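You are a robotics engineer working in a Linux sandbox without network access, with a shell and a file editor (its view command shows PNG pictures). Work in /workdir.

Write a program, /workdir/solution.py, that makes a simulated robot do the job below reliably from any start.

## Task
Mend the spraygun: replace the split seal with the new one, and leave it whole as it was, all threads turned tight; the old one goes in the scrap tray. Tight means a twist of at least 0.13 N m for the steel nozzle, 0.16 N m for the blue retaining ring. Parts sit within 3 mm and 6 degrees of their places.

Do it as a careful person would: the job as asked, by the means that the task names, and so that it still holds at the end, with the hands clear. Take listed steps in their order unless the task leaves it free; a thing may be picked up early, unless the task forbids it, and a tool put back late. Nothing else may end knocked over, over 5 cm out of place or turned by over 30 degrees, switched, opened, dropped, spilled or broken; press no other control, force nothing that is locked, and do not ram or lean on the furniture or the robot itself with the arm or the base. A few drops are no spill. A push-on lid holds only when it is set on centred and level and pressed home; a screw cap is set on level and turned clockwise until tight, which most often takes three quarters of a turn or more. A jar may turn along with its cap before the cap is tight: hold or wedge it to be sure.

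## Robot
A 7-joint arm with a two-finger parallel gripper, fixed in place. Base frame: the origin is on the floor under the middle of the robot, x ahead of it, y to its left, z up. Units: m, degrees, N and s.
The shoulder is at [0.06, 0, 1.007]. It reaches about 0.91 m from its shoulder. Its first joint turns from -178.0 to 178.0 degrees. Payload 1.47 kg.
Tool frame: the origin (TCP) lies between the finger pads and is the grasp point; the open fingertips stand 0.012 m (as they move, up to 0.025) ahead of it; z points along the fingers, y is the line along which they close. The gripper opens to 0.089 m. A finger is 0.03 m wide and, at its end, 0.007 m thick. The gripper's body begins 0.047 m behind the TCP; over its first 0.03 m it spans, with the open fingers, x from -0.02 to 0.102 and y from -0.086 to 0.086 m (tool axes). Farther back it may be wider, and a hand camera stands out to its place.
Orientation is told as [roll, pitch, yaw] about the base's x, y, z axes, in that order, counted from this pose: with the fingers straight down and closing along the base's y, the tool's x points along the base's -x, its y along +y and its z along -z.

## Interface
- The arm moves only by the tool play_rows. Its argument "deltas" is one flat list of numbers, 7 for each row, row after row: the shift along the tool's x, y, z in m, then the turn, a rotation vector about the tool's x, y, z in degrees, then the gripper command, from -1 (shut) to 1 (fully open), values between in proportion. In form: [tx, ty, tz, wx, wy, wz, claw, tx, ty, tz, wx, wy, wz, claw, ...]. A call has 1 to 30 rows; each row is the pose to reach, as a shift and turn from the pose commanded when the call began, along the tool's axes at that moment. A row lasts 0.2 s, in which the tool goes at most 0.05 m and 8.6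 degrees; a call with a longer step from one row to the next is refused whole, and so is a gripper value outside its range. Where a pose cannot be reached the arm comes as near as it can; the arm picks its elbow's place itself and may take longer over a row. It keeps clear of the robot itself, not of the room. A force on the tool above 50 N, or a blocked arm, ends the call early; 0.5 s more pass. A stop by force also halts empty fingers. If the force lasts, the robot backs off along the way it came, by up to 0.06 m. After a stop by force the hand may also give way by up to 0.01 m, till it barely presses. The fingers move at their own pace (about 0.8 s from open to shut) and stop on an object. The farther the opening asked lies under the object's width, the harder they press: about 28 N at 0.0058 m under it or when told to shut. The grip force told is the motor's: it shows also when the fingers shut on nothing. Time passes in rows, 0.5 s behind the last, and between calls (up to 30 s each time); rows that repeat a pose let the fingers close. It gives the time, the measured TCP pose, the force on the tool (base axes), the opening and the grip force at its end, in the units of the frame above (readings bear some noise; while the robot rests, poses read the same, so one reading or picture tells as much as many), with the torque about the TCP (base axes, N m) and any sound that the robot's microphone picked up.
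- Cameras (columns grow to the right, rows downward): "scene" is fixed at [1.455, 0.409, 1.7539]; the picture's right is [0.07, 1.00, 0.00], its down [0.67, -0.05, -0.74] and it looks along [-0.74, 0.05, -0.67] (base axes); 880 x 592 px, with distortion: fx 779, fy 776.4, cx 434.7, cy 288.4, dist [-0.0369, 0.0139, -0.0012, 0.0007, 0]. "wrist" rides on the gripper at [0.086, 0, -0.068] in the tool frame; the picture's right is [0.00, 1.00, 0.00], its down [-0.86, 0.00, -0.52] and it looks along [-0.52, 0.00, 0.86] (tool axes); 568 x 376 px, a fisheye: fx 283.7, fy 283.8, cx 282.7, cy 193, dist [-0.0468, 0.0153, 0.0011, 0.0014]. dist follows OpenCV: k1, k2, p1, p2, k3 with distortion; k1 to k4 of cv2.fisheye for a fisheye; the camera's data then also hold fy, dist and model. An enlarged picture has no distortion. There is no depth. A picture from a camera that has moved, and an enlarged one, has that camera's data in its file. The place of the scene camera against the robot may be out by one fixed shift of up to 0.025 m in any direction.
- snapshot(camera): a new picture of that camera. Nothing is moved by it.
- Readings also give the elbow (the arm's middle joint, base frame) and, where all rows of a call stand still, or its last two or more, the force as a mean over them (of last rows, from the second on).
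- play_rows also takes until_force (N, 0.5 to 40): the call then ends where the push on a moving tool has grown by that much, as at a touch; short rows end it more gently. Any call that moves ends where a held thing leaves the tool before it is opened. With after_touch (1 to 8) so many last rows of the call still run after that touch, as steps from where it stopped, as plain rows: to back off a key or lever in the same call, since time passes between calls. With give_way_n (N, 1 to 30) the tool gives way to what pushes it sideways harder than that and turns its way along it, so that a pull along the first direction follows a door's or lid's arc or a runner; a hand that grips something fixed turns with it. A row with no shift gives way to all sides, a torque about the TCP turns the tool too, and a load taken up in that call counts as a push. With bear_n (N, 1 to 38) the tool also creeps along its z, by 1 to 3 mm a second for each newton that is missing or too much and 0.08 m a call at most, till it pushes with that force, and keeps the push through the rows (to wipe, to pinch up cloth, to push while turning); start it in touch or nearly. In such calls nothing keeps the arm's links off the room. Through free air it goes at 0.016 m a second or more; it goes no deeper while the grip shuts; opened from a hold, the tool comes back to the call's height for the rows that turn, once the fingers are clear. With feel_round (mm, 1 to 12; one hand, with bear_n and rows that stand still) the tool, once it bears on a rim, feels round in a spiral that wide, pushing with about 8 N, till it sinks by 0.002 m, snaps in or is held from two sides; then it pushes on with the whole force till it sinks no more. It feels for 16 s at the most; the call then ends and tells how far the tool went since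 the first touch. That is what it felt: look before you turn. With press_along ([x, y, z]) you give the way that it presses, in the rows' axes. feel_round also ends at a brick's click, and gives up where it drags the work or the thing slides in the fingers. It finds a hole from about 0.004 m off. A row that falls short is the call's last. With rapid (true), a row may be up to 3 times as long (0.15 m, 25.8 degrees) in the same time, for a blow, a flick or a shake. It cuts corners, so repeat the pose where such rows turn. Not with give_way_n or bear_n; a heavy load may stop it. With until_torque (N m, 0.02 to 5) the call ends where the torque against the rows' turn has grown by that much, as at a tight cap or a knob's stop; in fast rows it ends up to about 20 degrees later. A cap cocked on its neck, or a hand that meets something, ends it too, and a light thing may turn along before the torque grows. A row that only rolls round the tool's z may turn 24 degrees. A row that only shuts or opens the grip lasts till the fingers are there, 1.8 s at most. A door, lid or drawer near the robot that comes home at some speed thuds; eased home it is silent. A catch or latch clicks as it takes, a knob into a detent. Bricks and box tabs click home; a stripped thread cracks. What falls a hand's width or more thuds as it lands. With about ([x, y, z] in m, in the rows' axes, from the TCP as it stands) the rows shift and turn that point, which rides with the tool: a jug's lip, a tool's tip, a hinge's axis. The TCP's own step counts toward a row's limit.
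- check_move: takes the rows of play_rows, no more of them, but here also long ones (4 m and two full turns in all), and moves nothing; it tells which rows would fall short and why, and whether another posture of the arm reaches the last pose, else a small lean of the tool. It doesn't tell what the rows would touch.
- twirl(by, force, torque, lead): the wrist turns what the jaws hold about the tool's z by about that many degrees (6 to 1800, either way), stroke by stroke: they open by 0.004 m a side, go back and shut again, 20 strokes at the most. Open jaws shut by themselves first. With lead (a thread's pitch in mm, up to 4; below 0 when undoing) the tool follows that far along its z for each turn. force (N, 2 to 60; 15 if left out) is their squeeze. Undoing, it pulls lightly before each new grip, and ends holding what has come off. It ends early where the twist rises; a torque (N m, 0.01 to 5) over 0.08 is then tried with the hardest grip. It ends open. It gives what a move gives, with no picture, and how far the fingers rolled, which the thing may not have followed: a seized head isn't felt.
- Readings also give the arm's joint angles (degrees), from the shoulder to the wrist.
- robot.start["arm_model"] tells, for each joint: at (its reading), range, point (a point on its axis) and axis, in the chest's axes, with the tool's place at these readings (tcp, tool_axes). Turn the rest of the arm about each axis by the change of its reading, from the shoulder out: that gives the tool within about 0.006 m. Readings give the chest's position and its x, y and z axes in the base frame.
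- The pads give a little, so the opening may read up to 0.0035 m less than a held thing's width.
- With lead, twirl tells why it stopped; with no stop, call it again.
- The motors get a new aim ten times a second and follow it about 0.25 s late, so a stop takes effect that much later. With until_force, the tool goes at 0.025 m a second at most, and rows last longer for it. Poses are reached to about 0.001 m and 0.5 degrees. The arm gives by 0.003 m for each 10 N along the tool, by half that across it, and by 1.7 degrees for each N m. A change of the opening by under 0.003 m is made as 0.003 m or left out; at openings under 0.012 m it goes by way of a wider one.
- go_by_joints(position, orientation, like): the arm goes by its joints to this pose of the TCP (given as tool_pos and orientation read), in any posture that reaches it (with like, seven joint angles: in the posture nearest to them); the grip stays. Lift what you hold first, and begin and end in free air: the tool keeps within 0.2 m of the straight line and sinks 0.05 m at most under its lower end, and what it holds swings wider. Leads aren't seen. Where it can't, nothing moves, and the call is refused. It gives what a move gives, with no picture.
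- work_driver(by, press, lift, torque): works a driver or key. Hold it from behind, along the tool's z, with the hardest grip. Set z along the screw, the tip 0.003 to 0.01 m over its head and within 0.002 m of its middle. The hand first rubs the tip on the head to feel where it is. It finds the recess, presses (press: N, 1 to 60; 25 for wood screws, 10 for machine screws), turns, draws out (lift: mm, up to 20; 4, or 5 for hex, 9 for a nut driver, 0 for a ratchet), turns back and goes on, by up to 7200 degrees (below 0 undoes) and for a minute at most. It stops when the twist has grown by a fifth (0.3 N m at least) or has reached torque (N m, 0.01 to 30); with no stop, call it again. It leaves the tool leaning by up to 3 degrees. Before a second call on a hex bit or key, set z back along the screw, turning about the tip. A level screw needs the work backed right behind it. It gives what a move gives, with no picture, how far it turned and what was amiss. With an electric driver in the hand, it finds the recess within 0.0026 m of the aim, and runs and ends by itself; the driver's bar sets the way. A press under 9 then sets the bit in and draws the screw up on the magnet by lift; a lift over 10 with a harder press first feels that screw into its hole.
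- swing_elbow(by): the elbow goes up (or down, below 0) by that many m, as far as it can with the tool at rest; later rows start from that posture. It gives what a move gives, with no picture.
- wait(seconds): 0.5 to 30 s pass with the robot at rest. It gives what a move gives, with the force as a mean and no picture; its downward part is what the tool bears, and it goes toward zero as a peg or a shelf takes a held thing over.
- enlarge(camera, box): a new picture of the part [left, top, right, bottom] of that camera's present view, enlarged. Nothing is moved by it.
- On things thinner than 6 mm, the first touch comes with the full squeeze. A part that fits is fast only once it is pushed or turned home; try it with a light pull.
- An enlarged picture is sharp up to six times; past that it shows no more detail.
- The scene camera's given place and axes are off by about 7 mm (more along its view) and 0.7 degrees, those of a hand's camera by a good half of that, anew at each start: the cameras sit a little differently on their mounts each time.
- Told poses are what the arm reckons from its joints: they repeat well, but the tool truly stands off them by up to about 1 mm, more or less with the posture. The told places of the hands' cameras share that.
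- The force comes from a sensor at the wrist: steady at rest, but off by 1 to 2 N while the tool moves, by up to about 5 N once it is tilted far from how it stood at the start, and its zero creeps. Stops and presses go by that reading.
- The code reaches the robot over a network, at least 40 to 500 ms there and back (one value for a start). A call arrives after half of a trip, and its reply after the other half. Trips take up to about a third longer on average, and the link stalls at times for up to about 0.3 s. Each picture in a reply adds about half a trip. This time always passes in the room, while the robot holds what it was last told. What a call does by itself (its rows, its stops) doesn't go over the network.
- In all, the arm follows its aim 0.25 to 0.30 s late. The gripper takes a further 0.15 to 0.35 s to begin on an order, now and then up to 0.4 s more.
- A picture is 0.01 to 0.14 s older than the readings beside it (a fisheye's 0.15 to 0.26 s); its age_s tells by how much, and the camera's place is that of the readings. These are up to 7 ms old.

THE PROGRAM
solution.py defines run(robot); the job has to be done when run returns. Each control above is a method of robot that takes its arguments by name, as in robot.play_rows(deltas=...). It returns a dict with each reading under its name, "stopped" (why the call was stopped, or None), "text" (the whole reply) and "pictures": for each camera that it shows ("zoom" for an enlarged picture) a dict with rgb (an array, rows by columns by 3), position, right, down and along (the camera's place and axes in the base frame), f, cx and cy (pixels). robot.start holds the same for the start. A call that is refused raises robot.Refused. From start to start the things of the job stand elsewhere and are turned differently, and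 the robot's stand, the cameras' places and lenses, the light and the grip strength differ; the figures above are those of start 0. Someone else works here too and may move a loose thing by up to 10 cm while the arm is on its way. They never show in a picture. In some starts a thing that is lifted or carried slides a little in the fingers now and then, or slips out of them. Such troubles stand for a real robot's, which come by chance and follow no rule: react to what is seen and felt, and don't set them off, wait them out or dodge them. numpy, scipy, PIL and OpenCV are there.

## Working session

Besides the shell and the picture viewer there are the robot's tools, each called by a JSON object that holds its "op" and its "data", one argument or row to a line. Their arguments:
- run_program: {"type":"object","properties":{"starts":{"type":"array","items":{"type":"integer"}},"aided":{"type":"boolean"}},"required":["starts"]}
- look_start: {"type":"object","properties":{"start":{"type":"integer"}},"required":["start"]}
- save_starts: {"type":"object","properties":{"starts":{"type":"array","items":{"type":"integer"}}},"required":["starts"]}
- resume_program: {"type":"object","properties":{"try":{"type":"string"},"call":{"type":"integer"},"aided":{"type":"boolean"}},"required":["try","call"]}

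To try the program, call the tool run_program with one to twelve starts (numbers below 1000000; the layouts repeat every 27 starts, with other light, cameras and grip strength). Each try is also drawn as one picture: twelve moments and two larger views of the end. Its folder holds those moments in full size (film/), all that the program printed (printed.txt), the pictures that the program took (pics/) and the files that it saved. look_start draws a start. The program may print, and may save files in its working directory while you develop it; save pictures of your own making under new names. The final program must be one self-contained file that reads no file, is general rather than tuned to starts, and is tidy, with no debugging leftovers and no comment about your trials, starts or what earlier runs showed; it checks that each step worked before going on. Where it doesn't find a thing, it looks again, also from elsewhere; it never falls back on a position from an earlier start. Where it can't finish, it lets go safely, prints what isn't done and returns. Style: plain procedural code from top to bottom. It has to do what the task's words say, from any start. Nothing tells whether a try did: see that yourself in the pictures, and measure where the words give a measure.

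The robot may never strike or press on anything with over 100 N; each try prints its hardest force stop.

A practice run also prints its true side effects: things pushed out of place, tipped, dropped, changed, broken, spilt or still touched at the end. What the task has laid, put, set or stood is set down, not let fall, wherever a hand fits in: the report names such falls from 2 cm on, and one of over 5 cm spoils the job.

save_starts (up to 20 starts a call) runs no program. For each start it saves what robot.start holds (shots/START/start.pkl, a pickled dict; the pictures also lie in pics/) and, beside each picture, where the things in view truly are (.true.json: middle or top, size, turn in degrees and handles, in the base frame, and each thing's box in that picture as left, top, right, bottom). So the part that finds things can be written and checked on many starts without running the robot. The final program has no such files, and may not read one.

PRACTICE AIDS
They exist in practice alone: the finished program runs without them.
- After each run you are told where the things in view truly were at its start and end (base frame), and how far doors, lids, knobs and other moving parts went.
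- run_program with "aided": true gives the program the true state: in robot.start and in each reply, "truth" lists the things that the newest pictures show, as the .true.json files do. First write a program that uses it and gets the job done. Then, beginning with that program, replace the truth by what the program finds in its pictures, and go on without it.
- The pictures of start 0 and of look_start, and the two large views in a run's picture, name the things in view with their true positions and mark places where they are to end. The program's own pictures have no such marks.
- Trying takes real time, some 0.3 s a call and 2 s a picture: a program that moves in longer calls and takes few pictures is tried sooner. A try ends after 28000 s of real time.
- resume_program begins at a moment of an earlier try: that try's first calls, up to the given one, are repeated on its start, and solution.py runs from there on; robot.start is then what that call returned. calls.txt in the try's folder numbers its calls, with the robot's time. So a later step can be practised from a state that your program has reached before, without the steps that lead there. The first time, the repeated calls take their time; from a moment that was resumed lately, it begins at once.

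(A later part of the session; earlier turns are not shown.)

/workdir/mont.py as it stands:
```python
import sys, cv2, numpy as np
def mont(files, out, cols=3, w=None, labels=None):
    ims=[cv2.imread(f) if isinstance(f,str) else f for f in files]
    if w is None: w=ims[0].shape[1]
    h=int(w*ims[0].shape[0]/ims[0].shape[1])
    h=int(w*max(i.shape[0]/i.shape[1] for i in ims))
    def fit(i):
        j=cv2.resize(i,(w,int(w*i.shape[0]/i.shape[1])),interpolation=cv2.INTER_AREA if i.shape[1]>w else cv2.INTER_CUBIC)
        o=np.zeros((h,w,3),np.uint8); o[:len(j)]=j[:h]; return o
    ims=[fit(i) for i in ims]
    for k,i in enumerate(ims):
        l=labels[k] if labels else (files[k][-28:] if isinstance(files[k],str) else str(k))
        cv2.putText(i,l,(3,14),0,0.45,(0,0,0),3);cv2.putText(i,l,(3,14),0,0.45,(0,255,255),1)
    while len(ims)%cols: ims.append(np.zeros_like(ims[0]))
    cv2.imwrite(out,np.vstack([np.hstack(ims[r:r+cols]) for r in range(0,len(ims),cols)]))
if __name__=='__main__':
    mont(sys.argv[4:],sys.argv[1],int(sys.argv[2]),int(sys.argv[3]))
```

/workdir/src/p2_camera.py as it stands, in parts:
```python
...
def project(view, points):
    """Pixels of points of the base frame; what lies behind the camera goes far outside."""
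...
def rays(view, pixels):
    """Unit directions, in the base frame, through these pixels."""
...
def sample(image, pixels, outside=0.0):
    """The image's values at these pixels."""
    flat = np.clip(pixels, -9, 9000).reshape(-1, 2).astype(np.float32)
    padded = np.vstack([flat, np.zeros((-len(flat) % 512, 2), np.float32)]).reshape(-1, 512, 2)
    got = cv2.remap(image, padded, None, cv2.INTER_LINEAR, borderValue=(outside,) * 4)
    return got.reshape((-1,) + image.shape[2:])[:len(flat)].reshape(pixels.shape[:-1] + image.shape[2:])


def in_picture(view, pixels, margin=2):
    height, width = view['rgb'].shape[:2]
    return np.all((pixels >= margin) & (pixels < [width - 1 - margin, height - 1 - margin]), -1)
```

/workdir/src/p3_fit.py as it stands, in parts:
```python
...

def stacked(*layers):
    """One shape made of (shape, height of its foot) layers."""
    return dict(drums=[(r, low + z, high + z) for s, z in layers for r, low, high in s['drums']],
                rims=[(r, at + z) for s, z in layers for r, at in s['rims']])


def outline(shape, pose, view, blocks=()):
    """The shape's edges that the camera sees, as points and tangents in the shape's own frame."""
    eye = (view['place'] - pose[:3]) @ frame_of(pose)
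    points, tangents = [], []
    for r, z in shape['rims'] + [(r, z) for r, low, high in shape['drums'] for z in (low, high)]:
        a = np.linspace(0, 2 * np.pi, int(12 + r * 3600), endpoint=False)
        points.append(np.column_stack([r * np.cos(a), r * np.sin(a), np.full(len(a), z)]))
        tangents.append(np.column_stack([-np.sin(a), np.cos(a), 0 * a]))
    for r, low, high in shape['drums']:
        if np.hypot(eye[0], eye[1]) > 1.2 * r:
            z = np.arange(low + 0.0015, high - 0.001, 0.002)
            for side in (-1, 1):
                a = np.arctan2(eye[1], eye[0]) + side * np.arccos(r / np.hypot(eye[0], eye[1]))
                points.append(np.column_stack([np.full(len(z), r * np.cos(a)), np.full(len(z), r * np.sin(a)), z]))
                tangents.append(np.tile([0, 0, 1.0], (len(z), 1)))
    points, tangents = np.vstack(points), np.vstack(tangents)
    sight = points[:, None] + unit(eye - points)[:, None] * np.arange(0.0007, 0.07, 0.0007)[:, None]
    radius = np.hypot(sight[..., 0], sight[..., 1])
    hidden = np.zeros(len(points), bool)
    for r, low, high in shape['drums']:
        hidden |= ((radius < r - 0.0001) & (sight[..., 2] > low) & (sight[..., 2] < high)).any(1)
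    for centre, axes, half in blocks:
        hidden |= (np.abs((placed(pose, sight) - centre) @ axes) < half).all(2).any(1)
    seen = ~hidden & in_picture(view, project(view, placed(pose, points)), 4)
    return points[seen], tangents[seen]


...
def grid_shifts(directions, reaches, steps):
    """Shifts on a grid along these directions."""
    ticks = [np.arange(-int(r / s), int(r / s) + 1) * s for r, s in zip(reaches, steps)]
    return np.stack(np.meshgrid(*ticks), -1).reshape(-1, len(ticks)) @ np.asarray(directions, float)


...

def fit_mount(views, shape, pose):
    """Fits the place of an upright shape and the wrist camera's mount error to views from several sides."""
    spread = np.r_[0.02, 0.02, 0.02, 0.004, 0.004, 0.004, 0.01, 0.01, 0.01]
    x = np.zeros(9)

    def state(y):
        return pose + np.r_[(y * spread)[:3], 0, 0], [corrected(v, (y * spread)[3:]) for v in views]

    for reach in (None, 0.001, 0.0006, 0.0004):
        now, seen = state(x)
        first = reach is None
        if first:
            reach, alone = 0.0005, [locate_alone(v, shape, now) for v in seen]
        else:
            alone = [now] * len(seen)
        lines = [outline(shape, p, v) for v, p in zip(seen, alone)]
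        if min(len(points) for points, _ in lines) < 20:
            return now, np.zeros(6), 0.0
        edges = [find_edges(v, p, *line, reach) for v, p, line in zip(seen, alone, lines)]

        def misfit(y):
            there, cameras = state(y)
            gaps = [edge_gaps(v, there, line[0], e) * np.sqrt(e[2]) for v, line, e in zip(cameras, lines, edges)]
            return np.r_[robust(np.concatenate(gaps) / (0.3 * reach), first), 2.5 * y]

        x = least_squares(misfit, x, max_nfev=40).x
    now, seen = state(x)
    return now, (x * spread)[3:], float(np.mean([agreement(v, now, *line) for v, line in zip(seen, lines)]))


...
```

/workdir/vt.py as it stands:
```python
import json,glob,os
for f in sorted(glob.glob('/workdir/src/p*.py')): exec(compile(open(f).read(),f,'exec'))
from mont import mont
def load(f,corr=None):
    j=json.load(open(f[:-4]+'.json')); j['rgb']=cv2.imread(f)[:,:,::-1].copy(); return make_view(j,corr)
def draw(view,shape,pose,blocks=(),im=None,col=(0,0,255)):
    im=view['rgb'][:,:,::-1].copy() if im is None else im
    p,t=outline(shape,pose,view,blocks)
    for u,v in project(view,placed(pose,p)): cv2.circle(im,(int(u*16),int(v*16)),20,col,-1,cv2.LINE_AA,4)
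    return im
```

View /workdir/v/a.png

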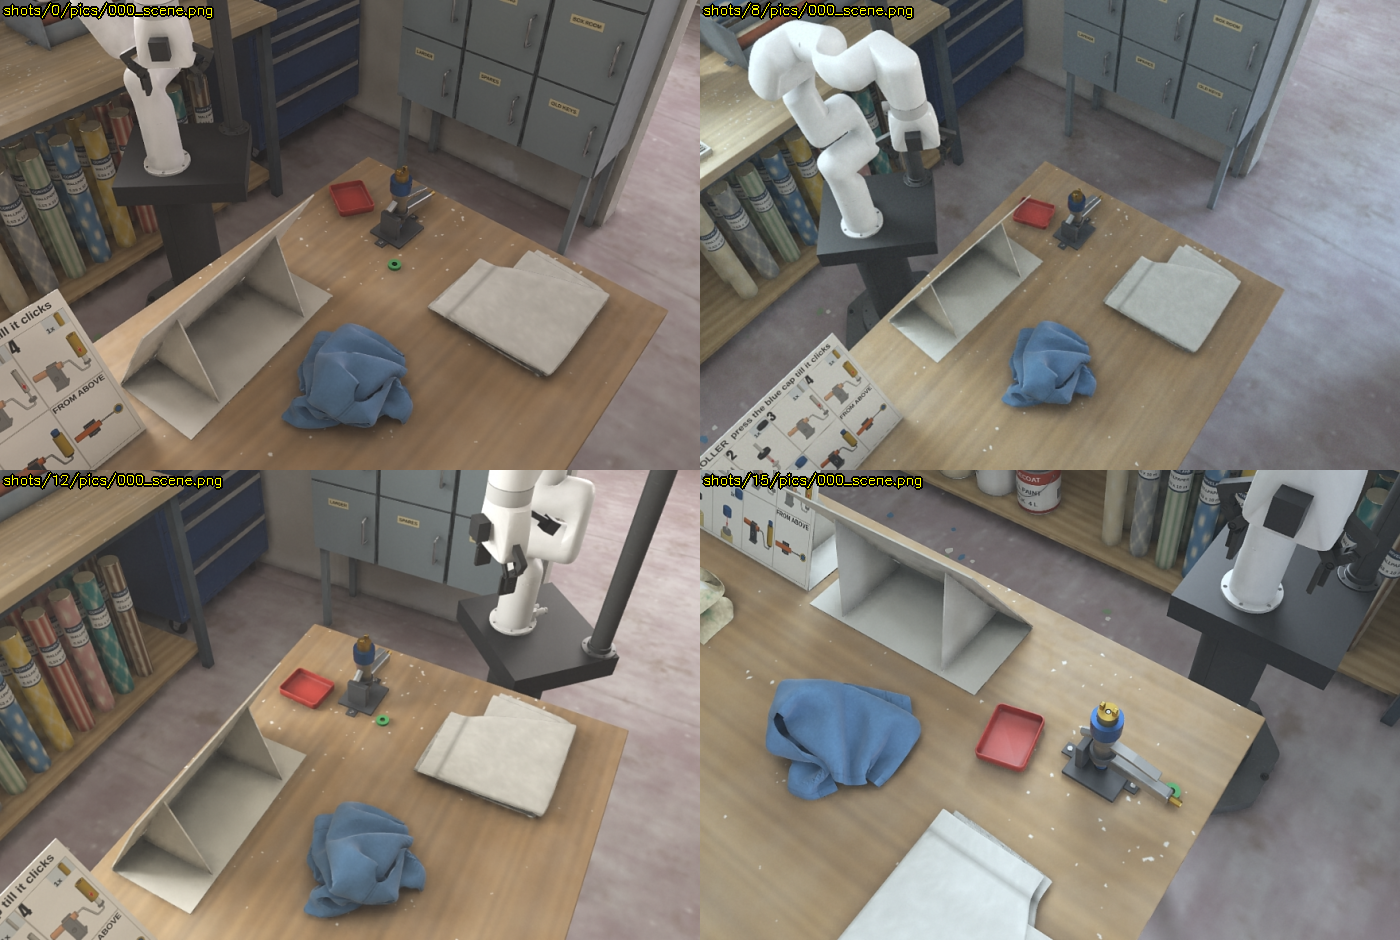

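```bash
cd /workdir; python3 mont.py v/a.png 4 420 runs/015_start{0,15,8}/pics/0{07,10,14,17}_wrist.png; python3 mont.py v/b.png 4 400 runs/015_start{0,15}/pics/0{08,11,22,25}_zoom.png runs/009_start3/pics/{111,131}_zoom.png runs/010_start3/pics/151_zoom.png runs/007_start3/pics/052_zoom.png
```

```text
[ WARN:0@0.104] global loadsave.cpp:275 findDecoder imread_('runs/015_start15/pics/022_zoom.png'): can't open/read file: check file path/integrity
Traceback (most recent call last):
  File "/workdir/mont.py", line 17, in <module>
    mont(sys.argv[4:],sys.argv[1],int(sys.argv[2]),int(sys.argv[3]))
    ~~~~^^^^^^^^^^^^^^^^^^^^^^^^^^^^^^^^^^^^^^^^^^^^^^^^^^^^^^^^^^^^
  File "/workdir/mont.py", line 6, in mont
    h=int(w*max(i.shape[0]/i.shape[1] for i in ims))
            ~~~^^^^^^^^^^^^^^^^^^^^^^^^^^^^^^^^^^^^
  File "/workdir/mont.py", line 6, in <genexpr>
    h=int(w*max(i.shape[0]/i.shape[1] for i in ims))
                ^^^^^^^
AttributeError: 'NoneType' object has no attribute 'shape'
```

View /workdir/v/a.png

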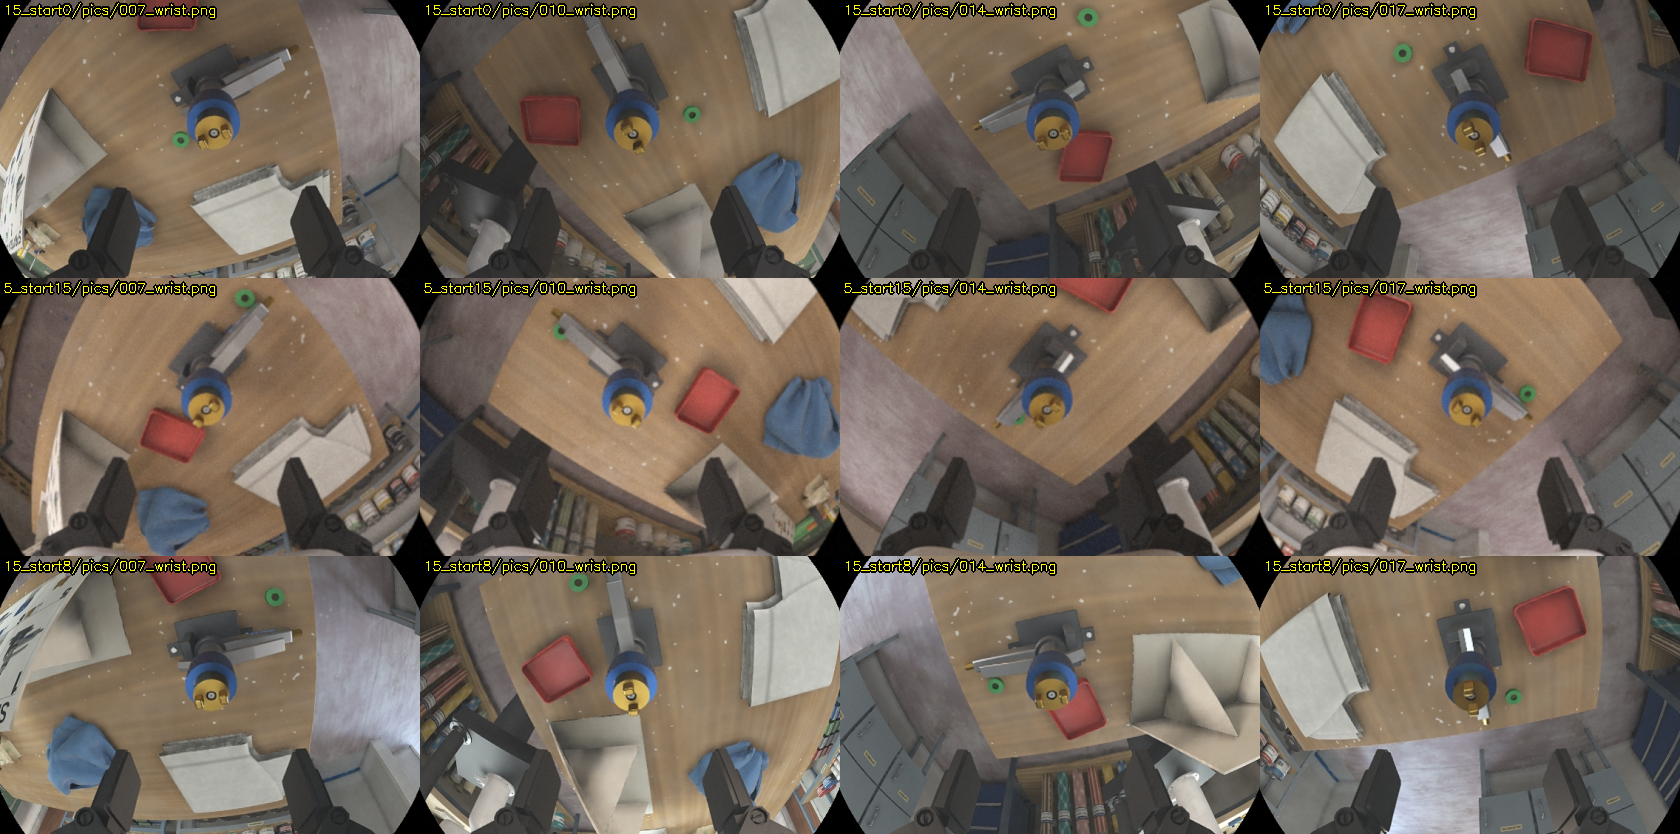

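View /workdir/v/b.png

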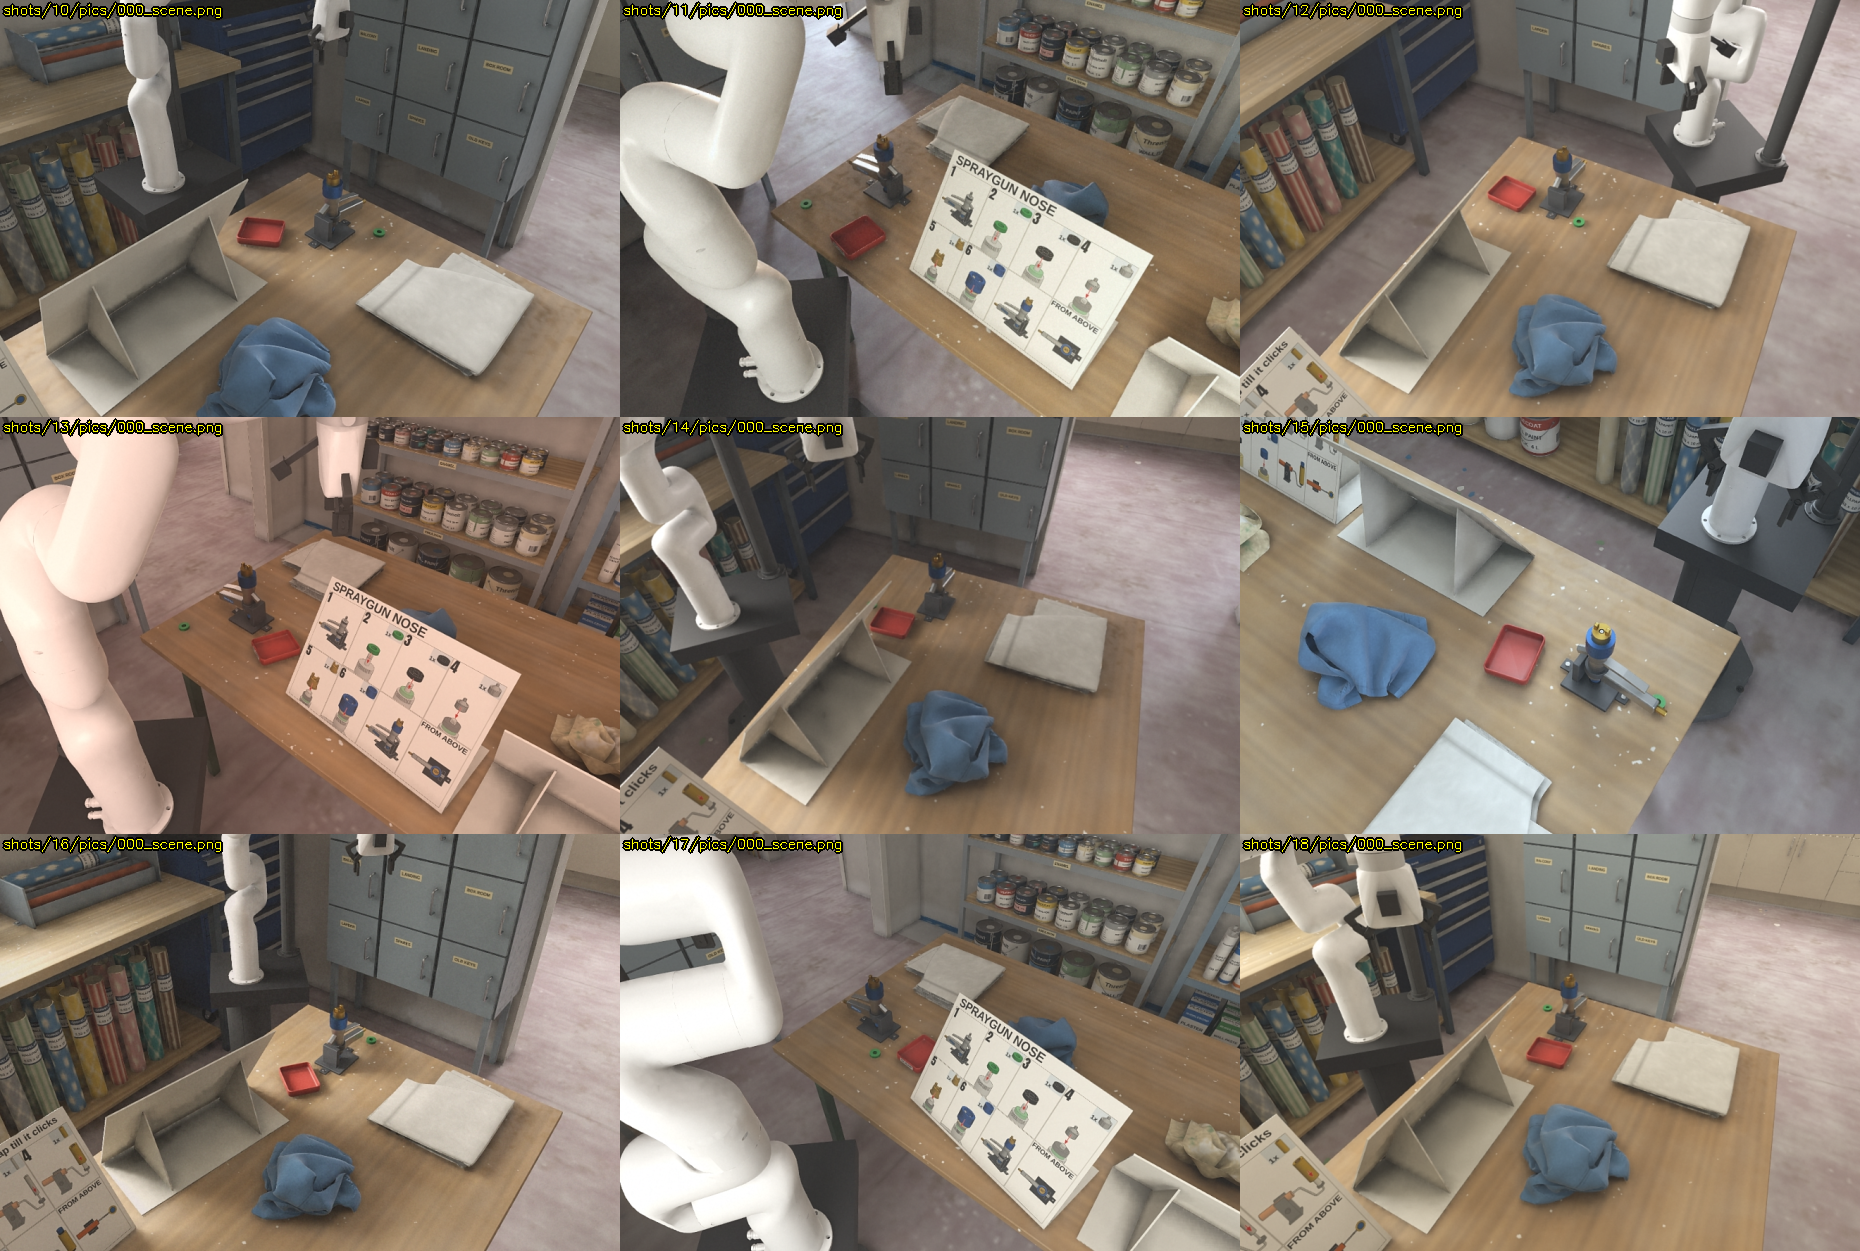

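```bash
cd /workdir; python3 mont.py v/b.png 6 280 runs/015_start0/pics/0{08,22}_zoom.png runs/00{7,9}_start3/pics/*_zoom.png runs/01{0,2}_start3/pics/*_zoom.png; ls runs/00{7,9}_start3/pics/*_zoom.png runs/01{0,2}_start3/pics/*_zoom.png | wc -l
```

```text
30
```

View /workdir/v/b.png

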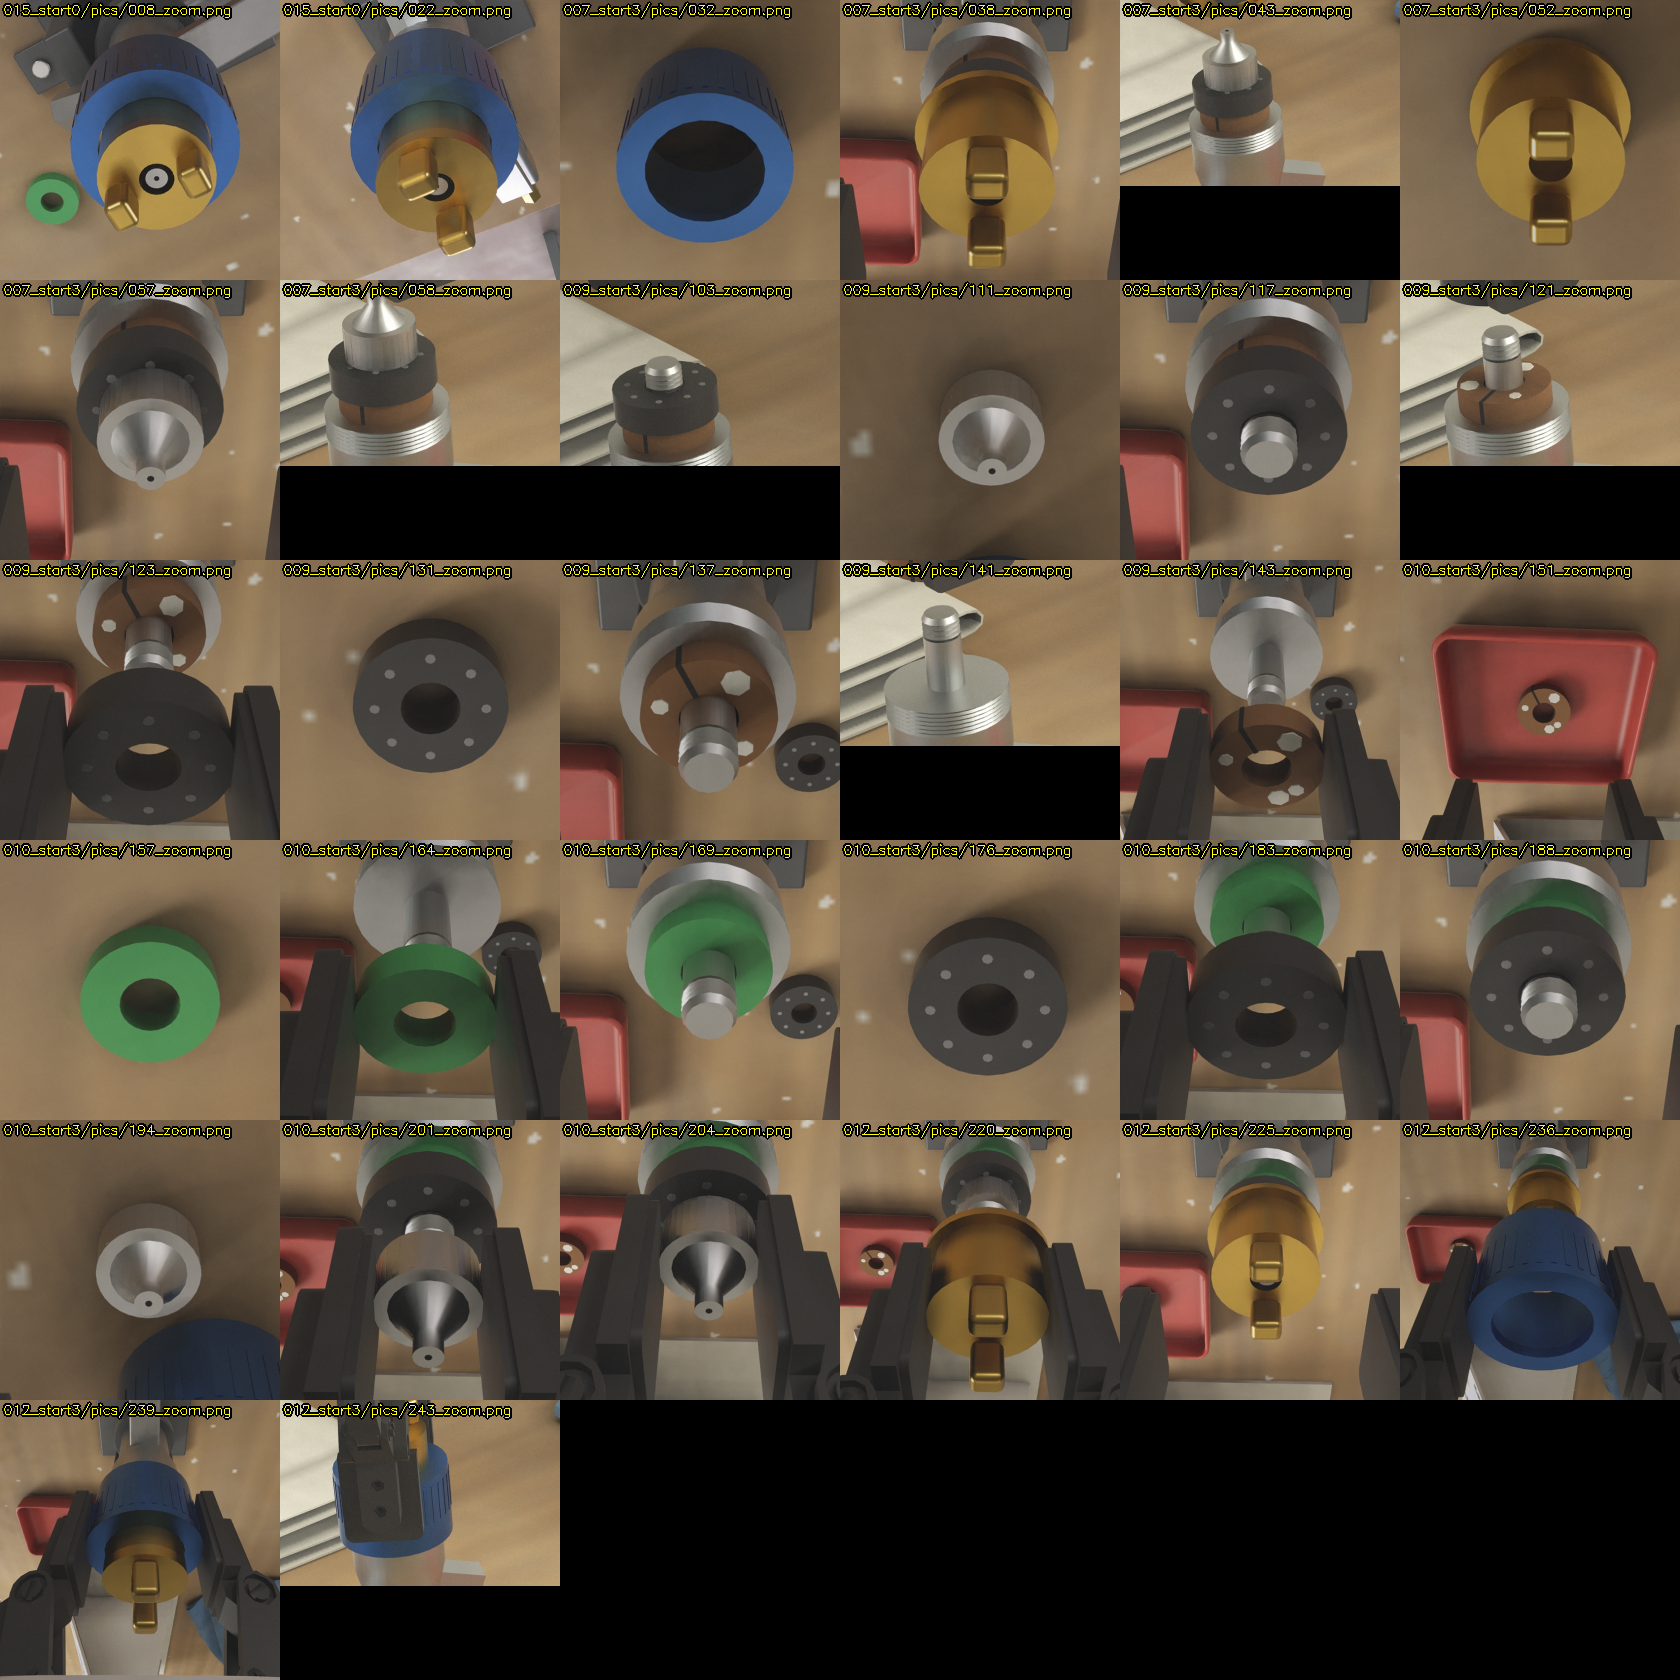

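```bash
cd /workdir; cat > t6.py <<'E'
import json,pickle,numpy as np
for i in range(27):
    s=pickle.load(open(f'shots/{i}/start.pkl','rb'))
    T={}
    for c in('scene','wrist'):
        for t in json.load(open(f'shots/{i}/pics/000_{c}.true.json'))['things']:
            if 'centre' in t:T[t['name']]=t
    g=T['blue retaining ring'];G=np.array(g['centre'][:2]);y=np.radians(T['brass air cap']['yaw'])
    r=lambda n:round(float(np.hypot(T[n]['centre'][0]-.06,T[n]['centre'][1])),3) if n in T else None
    print(i,'tcp',np.round(s['tool_pos'],2),np.round(s['orientation']),'gun',G,'r',r('blue retaining ring'),'seal',r('new seal'),'tray',r('scrap tray'),'yaw',T['brass air cap']['yaw'])
print(s.keys()); print(s['pictures']['wrist'].keys())
E
python3 t6.py
```

```text
0 tcp [0.37 0.13 1.15] [ 0. -0.  0.] gun [0.368 0.594] r 0.669 seal 0.715 tray None yaw -45.0
1 tcp [ 0.38 -0.    1.18] [-0.  0.  0.] gun [0.58 0.21] r 0.561 seal 0.611 tray None yaw -90.0
2 tcp [0.01 0.36 1.2 ] [0. 0. 0.] gun [0.262 0.629] r 0.661 seal 0.535 tray None yaw -45.0
3 tcp [0.48 0.23 1.12] [0. 0. 0.] gun [0.226 0.523] r 0.549 seal 0.44 tray 0.403 yaw -45.0
4 tcp [0.21 0.33 1.12] [0. 0. 0.] gun [0.262 0.488] r 0.528 seal 0.426 tray 0.387 yaw -45.0
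5 tcp [-0.04  0.42  1.12] [0. 0. 0.] gun [0.368 0.523] r 0.607 seal 0.502 tray None yaw -45.0
6 tcp [-0.08  0.36  1.17] [0. 0. 0.] gun [0.191 0.629] r 0.642 seal 0.56 tray None yaw -45.0
7 tcp [-0.01  0.39  1.2 ] [0. 0. 0.] gun [0.297 0.523] r 0.574 seal 0.582 tray None yaw -45.0
8 tcp [0.29 0.24 1.21] [0. 0. 0.] gun [0.191 0.629] r 0.642 seal 0.671 tray None yaw -45.0
9 tcp [0.37 0.38 1.11] [0. 0. 0.] gun [0.262 0.488] r 0.528 seal 0.497 tray 0.387 yaw -45.0
10 tcp [0.38 0.37 1.11] [ 0.  0. -0.] gun [0.58 0.16] r 0.544 seal 0.661 tray None yaw -90.0
11 tcp [0.3  0.35 1.16] [-0.  0.  0.] gun [0.262 0.488] r 0.528 seal 0.459 tray 0.347 yaw -45.0
12 tcp [0.34 0.32 1.17] [0. 0. 0.] gun [0.537 0.156] r 0.502 seal 0.522 tray None yaw 45.0
13 tcp [0.45 0.25 1.2 ] [ 0.  0. -0.] gun [0.262 0.559] r 0.594 seal 0.54 tray None yaw -45.0
14 tcp [0.28 0.4  1.19] [ 0. -0. -0.] gun [0.262 0.629] r 0.661 seal 0.464 tray None yaw -45.0
15 tcp [0.46 0.08 1.18] [0. 0. 0.] gun [ 0.58 -0.04] r 0.522 seal 0.501 tray None yaw -90.0
16 tcp [0.28 0.38 1.19] [ 0. -0. -0.] gun [0.58  0.241] r 0.573 seal 0.568 tray None yaw -45.0
17 tcp [-0.04  0.39  1.2 ] [ 0. -0.  0.] gun [0.226 0.594] r 0.617 seal 0.51 tray None yaw -45.0
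18 tcp [0.36 0.19 1.13] [0. 0. 0.] gun [0.226 0.594] r 0.617 seal 0.57 tray None yaw -45.0
19 tcp [ 0.39 -0.04  1.17] [ 0.  0. -0.] gun [0.63 0.31] r 0.649 seal 0.537 tray None yaw -90.0
20 tcp [0.36 0.25 1.12] [ 0. -0.  0.] gun [0.368 0.594] r 0.669 seal 0.651 tray 0.523 yaw -45.0
21 tcp [0.42 0.18 1.16] [0. 0. 0.] gun [0.297 0.523] r 0.574 seal 0.561 tray None yaw -45.0
22 tcp [0.3  0.12 1.18] [0. 0. 0.] gun [0.297 0.594] r 0.64 seal 0.569 tray None yaw -45.0
23 tcp [0.37 0.33 1.18] [0. 0. 0.] gun [0.332 0.488] r 0.559 seal 0.544 tray 0.395 yaw -45.0
24 tcp [-0.04  0.46  1.18] [0. 0. 0.] gun [0.262 0.488] r 0.528 seal 0.435 tray None yaw -45.0
25 tcp [0.01 0.39 1.19] [0. 0. 0.] gun [0.297 0.453] r 0.511 seal 0.372 tray None yaw -45.0
26 tcp [0.48 0.24 1.14] [0. 0. 0.] gun [0.27 0.59] r 0.626 seal 0.564 tray None yaw 90.0
dict_keys(['stopped', 'text', 'clock', 'tool_pos', 'orientation', 'force', 'moment', 'opening', 'gripper_force', 'joint angles', 'elbow', 'chest position', 'chest axes', 'pictures', 'arm_model'])
dict_keys(['position', 'right', 'down', 'along', 'f', 'cx', 'cy', 'fy', 'dist', 'model', 'age_s', 'rgb'])
```

```bash
cd /workdir; cat > src/p1_head.py <<'E'
"""Replaces the split seal of a spraygun that stands nose up in its holder.

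The nose comes apart as ring, cap, nozzle, baffle and seal, and goes together the other way round.
Things are found by their colours and then measured by fitting their outlines to enlarged pictures.
Lengths are in metres; angles are in degrees, except in poses and in the camera's mount error.
"""
from types import SimpleNamespace

import cv2
import numpy as np
from scipy import ndimage
from scipy.optimize import least_squares
from scipy.spatial.transform import Rotation

UP = np.array([0.0, 0.0, 1.0])

# Each part: its outline as drums (radius, foot, top) and rims (radius, height); the radius and height of its
# top face; its colour against the bench (red, blue, brightness); the height of its foot over that of the fitted
# ring; its width between the fingers; the heights between which they may hold it; and its thread or symmetry.
RING = dict(name='retaining ring', drums=[(0.02455, 0, 0.033)], rims=[(0.0166, 0.033)], face=(0.0206, 0.033),
            tint=(-0.40, 0.45, -0.3), seat=0.0, width=0.049, hold=(0.006, 0.033), pitch=1.5, least_twist=0.16)
CAP = dict(name='air cap', drums=[(0.019, 0, 0.003), (0.016, 0.003, 0.0242)], rims=[(0.00465, 0.0242)],
           face=(0.011, 0.0242), tint=(0.02, -0.32, 0.0), seat=0.026, width=0.032, hold=(0.0075, 0.0242), repeat=180)
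NOZZLE = dict(name='nozzle', drums=[(0.0115, 0, 0.013)], rims=[(0.0083, 0.013), (0.003, 0.023)], face=(0.0085, 0.013),
              tint=(-0.12, 0.16, 0.05), seat=0.026, width=0.023, hold=(0.002, 0.013), pitch=1.0, least_twist=0.13)
BAFFLE = dict(name='baffle', drums=[(0.017, 0, 0.010)], rims=[(0.0065, 0.010)], face=(0.0145, 0.010),
              tint=(-0.13, 0.21, -0.55), seat=0.016, width=0.034, hold=(0.0015, 0.010), repeat=45)
OLD_SEAL = dict(name='old seal', drums=[(0.015, 0, 0.008)], rims=[(0.0065, 0.008)], face=(0.011, 0.008),
                tint=(0.14, -0.08, -0.3), seat=0.008, width=0.030, hold=(0.0013, 0.008))
NEW_SEAL = dict(OLD_SEAL, name='new seal', tint=(-0.50, -0.08, 0.05))
PARTS = (RING, CAP, NOZZLE, BAFFLE, OLD_SEAL, NEW_SEAL)
NOSE = dict(drums=RING['drums'] + [(0.016, 0.033, 0.0502)], rims=RING['rims'] + [(0.00465, 0.0502)])

# The gun and its holder as boxes (x from, x to, half width, top) over the bench, with the handle along -x.
GUN_BOXES = ((-0.05, 0.05, 0.045, 0.008), (-0.013, 0.013, 0.072, 0.012), (-0.146, -0.12, 0.007, 0.042),
             (-0.126, -0.07, 0.011, 0.059), (-0.07, 0.0, 0.011, 0.067), (-0.102, -0.06, 0.008, 0.087),
             (-0.06, 0.047, 0.008, 0.099), (0.025, 0.047, 0.022, 0.066), (-0.025, 0.025, 0.025, 0.19))
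RING_OVER_BENCH = 0.127
TRAY = dict(half=(0.045, 0.055), rim=0.022, floor=0.004)

SHOULDER = np.array([0.06, 0.0, 1.007])
ARM_LENGTH, HAND_LENGTH, WRIST_OFFSET = 0.641, 0.2467, 0.076
FULL_OPENING = 0.089


def unit(v):
    return v / (np.linalg.norm(v, axis=-1, keepdims=True) + 1e-12)


def ramp(value, low, high):
    """0 at low, 1 at high, and level beyond them."""
    return np.clip((value - low) / (high - low), 0, 1)


def wrapped(angle, period=360):
    return (angle + period / 2) % period - period / 2


def turn_about_up(angle):
    return Rotation.from_euler('z', angle, degrees=True).as_matrix()


def circle(radius, height, count=16):
    a = np.linspace(0, 2 * np.pi, count, endpoint=False)
    return np.column_stack([radius * np.cos(a), radius * np.sin(a), np.full(count, height)])


def lattice(*ticks):
    """All combinations of these ticks, one to a row."""
    return np.stack(np.meshgrid(*ticks, indexing='ij'), -1).reshape(-1, len(ticks))
E
python3 - <<'E'
import re
s=open('/workdir/src/p3_fit.py').read()
s=s[:s.index('def stacked')]+s[s.index('def outline'):]
s=s.replace("""    return np.stack(np.meshgrid(*ticks), -1).reshape(-1, len(ticks)) @ np.asarray(directions, float)""","""    return lattice(*ticks) @ np.asarray(directions, float)""")
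s=s.replace("def fit_mount(views, shape, pose):","def fit_mount(views, shape, pose, height_doubt):").replace("np.r_[0.02, 0.02, 0.02, 0.004","np.r_[0.02, 0.02, height_doubt, 0.004")
open('/workdir/src/p3_fit.py','w').write(s)
E
cat > src/p4_colour.py <<'E'
# ---------------------------------------------------------------- finding things by colour

def tints(view, points, blur=0.7):
    """Red and blue against green, and brightness, where these points show; not a number outside the picture."""
    pixels = project(view, points)
    red, green, blue = np.moveaxis(sample(cv2.GaussianBlur(view['log'], (0, 0), blur), pixels), -1, 0)
    values = np.stack([red - green, blue - green, green], -1)
    return np.where((in_picture(view, pixels) & (green > 2.7))[..., None], values, np.nan)


def nose_scores(view, places):
    """How much each place looks like the foot of a blue ring with a brass cap on it, from 0 to 1."""
    front = unit((view['place'] - places) * [1, 1, 0])
    basis = np.stack([front, np.cross(UP, front), np.tile(UP, (len(places), 1))], 1)
    half = circle(1, 0, 16)[[13, 14, 15, 0, 1, 2, 3]]
    ring = np.vstack([half * 0.021 + 0.031 * UP, half[1::2] * 0.023 + 0.02 * UP, [[0, 0.021, 0.031], [0, -0.021, 0.031]]])
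    cap = circle(0.011, 0.049, 8)
    beside = np.array([[0, y, z] for y in (-0.031, 0.031) for z in (0.01, 0.022, 0.034)] + [[0.026, 0, -0.012]])
    seen = np.nan_to_num(tints(view, places[:, None] + np.vstack([ring, cap, beside]) @ basis))
    on_ring, on_cap, outside = np.split(seen[..., 1] - seen[..., 0], [len(ring), len(ring) + len(cap)], axis=1)
    level = on_ring.mean(1, keepdims=True)
    return (ramp(on_ring, 0.0, 0.35).mean(1) * ramp(level - on_cap, 0.3, 1.0).mean(1)
            * ramp(level - outside, 0.0, 0.35).mean(1))


def strongest(places, scores, least, apart, most):
    """The best places that lie this far apart."""
    found = []
    while len(found) < most and len(scores) and scores.max() > least:
        found.append(places[scores.argmax()])
        scores = np.where(np.linalg.norm(places - found[-1], axis=1) < apart, 0, scores)
    return found


def nose_candidates(view):
    """Places within the arm's reach where the picture may show the gun's nose."""
    smooth = cv2.GaussianBlur(view['log'], (0, 0), 1)
    rows, columns = np.nonzero((smooth[..., 2] - smooth[..., 0])[::2, ::2] > 0.15)
    if not len(rows):
        return []
    sights = rays(view, 2 * np.column_stack([columns, rows]))
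    ring_radius, points = RING['drums'][0][0], []
    for far in np.geomspace(0.15, 2.2, 40):
        middles = view['place'] + sights * far + unit(sights * [1, 1, 0]) * 0.85 * ring_radius - 0.022 * UP
        points.append(middles[reach_to_spare(middles + 0.1 * UP, -UP) > -0.08])
    places = np.unique(np.round(np.vstack(points) / 0.004), axis=0) * 0.004
    scores = np.concatenate([nose_scores(view, some) for some in np.array_split(places, len(places) // 20000 + 1)])
    return strongest(places, scores, 0.25, 0.15, 3)


def against_bench(view, points, bare):
    """Tints at these points, less the tint of the bench at the bare points."""
    return tints(view, points) - np.nanmedian(tints(view, bare), 0)


def likeness(seen, tint):
    """1 where a tint against the bench is this one, 0 where it is the bench's or some other."""
    scale = np.array([1, 1, 0.3])
    own = np.linalg.norm((seen - tint) * scale, axis=-1)
    plain = np.linalg.norm(seen * scale, axis=-1)
    return np.nan_to_num(ramp(plain - own, -0.03, 0.08) * ramp(own / np.linalg.norm(tint * scale), 1.0, 0.55))


def part_scores(view, part, places, bare):
    """How much each place looks like the foot of this part, from 0 to 1."""
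    radius, height = part['face']
    points = np.vstack([circle(radius, height), circle(part['drums'][0][0] + 0.004 + 0.3 * height, 0.6 * height)])
    face, around = np.split(likeness(against_bench(view, places[:, None] + points, bare), np.array(part['tint'])), 2, 1)
    return face.mean(1) * (1 - around.mean(1))


def wood_likeness(seen):
    return ramp(np.hypot(seen[..., 0], seen[..., 1]), 0.14, 0.08) * ramp(np.abs(seen[..., 2]), 0.7, 0.5)


def reach_to_spare(places, along):
    """How much of the arm's length is left with the TCP at these places and the fingers pointing along."""
    flange = places - HAND_LENGTH * along - SHOULDER
    outward = unit(flange - (flange * along).sum(-1, keepdims=True) * along)
    return ARM_LENGTH - np.linalg.norm(flange - WRIST_OFFSET * outward, axis=-1)
E
cat > t7.py <<'E'
from vt import *
import time
np.set_printoptions(precision=3,suppress=True,linewidth=150)
for i in range(27):
    v=load(f'shots/{i}/pics/000_scene.png'); T={t['name']:t for t in json.load(open(f'shots/{i}/pics/000_scene.true.json'))['things']}
    G=np.array(T['blue retaining ring']['centre']);G[2]=.867
    t=time.time(); c=nose_candidates(v); t=time.time()-t
    print(i,round(t,1),[(np.round(p-G,2).tolist(),round(float(nose_scores(v,p[None])[0]),2)) for p in c])
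E
python3 t7.py
```

```text
0 0.5 [([-0.31, 0.07, -0.25], 0.96), ([-0.14, 0.04, -0.1], 0.93), ([0.02, 0.01, 0.02], 0.81)]
1 1.6 [([-0.02, 0.05, -0.04], 1.0), ([-0.09, 0.17, -0.13], 0.97), ([0.08, -0.1, 0.06], 0.96)]
2 0.7 [([-0.11, 0.04, -0.09], 1.0), ([0.01, -0.01, -0.01], 1.0), ([-0.25, 0.1, -0.17], 0.92)]
3 0.2 [([0.15, 0.04, -0.07], 0.98), ([-0.02, 0.01, 0.03], 0.97), ([0.28, 0.07, -0.14], 0.85)]
4 0.7 [([-0.25, 0.04, -0.15], 1.0), ([-0.1, 0.0, -0.06], 1.0), ([0.03, -0.04, 0.02], 0.98)]
5 0.0 [([-0.01, 0.15, -0.1], 0.73), ([-0.01, -0.02, 0.02], 0.61), ([-0.0, -0.18, 0.13], 0.37)]
6 0.4 [([-0.22, 0.09, -0.14], 1.0), ([-0.05, 0.02, -0.03], 0.98), ([0.1, -0.05, 0.07], 0.86)]
7 0.2 [([-0.02, -0.15, -0.15], 0.99), ([-0.02, -0.03, -0.0], 0.96), ([-0.03, -0.25, -0.27], 0.79)]
8 0.3 [([0.02, -0.01, 0.05], 0.94), ([-0.13, 0.03, -0.14], 0.87), ([-0.3, 0.07, -0.36], 0.78)]
9 0.2 [([-0.0, -0.04, -0.01], 1.0), ([-0.01, -0.14, -0.15], 0.98), ([-0.02, -0.27, -0.3], 0.93)]
10 0.8 [([-0.12, 0.14, -0.16], 1.0), ([-0.03, 0.03, -0.07], 1.0), ([0.05, -0.07, 0.02], 0.94)]
11 0.1 [([0.01, 0.06, -0.04], 0.51), ([0.0, 0.2, -0.15], 0.48), ([0.01, -0.06, 0.05], 0.35)]
12 0.2 [([-0.06, -0.19, -0.17], 0.97), ([-0.01, -0.04, -0.03], 0.95), ([0.03, 0.1, 0.09], 0.7)]
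13 0.0 [([-0.01, 0.11, -0.06], 0.33), ([-0.01, -0.03, 0.03], 0.3)]
14 0.4 [([-0.18, 0.07, -0.12], 0.66), ([-0.06, 0.02, -0.02], 0.63), ([-0.32, 0.13, -0.24], 0.44)]
15 0.2 [([-0.07, -0.04, -0.11], 1.0), ([0.02, 0.0, 0.06], 0.96), ([-0.14, -0.06, -0.24], 0.92)]
16 0.2 [([-0.25, 0.04, -0.15], 1.0), ([-0.06, 0.0, -0.02], 1.0), ([-0.46, 0.08, -0.3], 0.92)]
17 0.1 [([0.01, 0.15, -0.1], 0.59), ([0.01, 0.02, 0.0], 0.53), ([0.23, -0.57, 0.36], 0.34)]
18 0.5 [([-0.17, 0.05, -0.09], 1.0), ([-0.03, 0.0, -0.01], 0.96), ([-0.31, 0.11, -0.19], 0.82)]
19 0.2 [([0.06, -0.06, -0.05], 1.0), ([-0.04, 0.01, 0.09], 0.96), ([0.17, -0.14, -0.21], 0.71)]
20 0.0 [([0.05, 0.01, -0.02], 0.97), ([0.21, 0.01, -0.2], 0.9), ([-0.09, -0.0, 0.15], 0.84)]
21 0.1 [([0.12, 0.02, -0.1], 1.0), ([-0.01, 0.01, 0.02], 0.98), ([0.26, 0.01, -0.25], 0.91)]
22 0.6 [([-0.18, 0.05, -0.14], 1.0), ([-0.06, 0.01, -0.04], 0.99), ([-0.33, 0.11, -0.24], 0.78)]
23 0.1 [([0.04, -0.09, -0.09], 1.0), ([0.06, -0.23, -0.29], 1.0), ([0.02, 0.04, 0.09], 0.98)]
24 0.7 [([-0.03, 0.01, -0.02], 1.0), ([-0.14, 0.03, -0.14], 0.97), ([-0.26, 0.06, -0.28], 0.79)]
25 0.9 [([-0.15, 0.03, -0.1], 1.0), ([-0.02, -0.01, -0.02], 1.0), ([-0.31, 0.08, -0.19], 0.81)]
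26 0.1 [([0.02, -0.03, -0.02], 1.0), ([0.09, -0.15, -0.13], 1.0), ([-0.04, 0.07, 0.07], 0.95)]
```

```bash
cd /workdir; cat > t8.py <<'E'
from vt import *
np.set_printoptions(precision=3,suppress=True,linewidth=150)
ims=[]
for s,G in [(0,(0.368,0.594)),(8,(0.191,0.629)),(15,(0.58,-0.04)),(19,(0.63,0.31))]:
    V=[load(f) for f in sorted(glob.glob(f'runs/015_start{s}/pics/*wrist.png'))[1:5]]
    t=np.arange(-90,90)*0.004; P=np.c_[lattice(t,t)+G,np.full(len(t)**2,0.74)]
    r=np.linalg.norm(P[:,:2]-G,axis=1); bare=P[(r>0.07)&(r<0.15)]
    S=np.array([against_bench(v,P,bare) for v in V])
    W=wood_likeness(S)
    col=np.nanmedian([np.where(np.isnan(s),np.nan,sample(v['rgb'],project(v,P))) for v,s in zip(V,S)],0)
    n=len(t)
    ims.append(np.nan_to_num(col).reshape(n,n,3)[:,:,::-1].astype(np.uint8))
    for k in range(2):
        ims.append(np.clip(np.nan_to_num(S[k])*[400,400,150]+128,0,255).reshape(n,n,3).astype(np.uint8)[:,:,[1,2,0]])
    ims.append(cv2.cvtColor((np.nansum(W,0)*63).reshape(n,n).astype(np.uint8),cv2.COLOR_GRAY2BGR))
    ims.append(cv2.cvtColor((np.nan_to_num(np.nanmean(W,0))*255).reshape(n,n).astype(np.uint8),cv2.COLOR_GRAY2BGR))
mont(ims,'v/a.png',5,330)
E
python3 t8.py 2>&1 | grep -v Warn
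```

```text
(no output)
```

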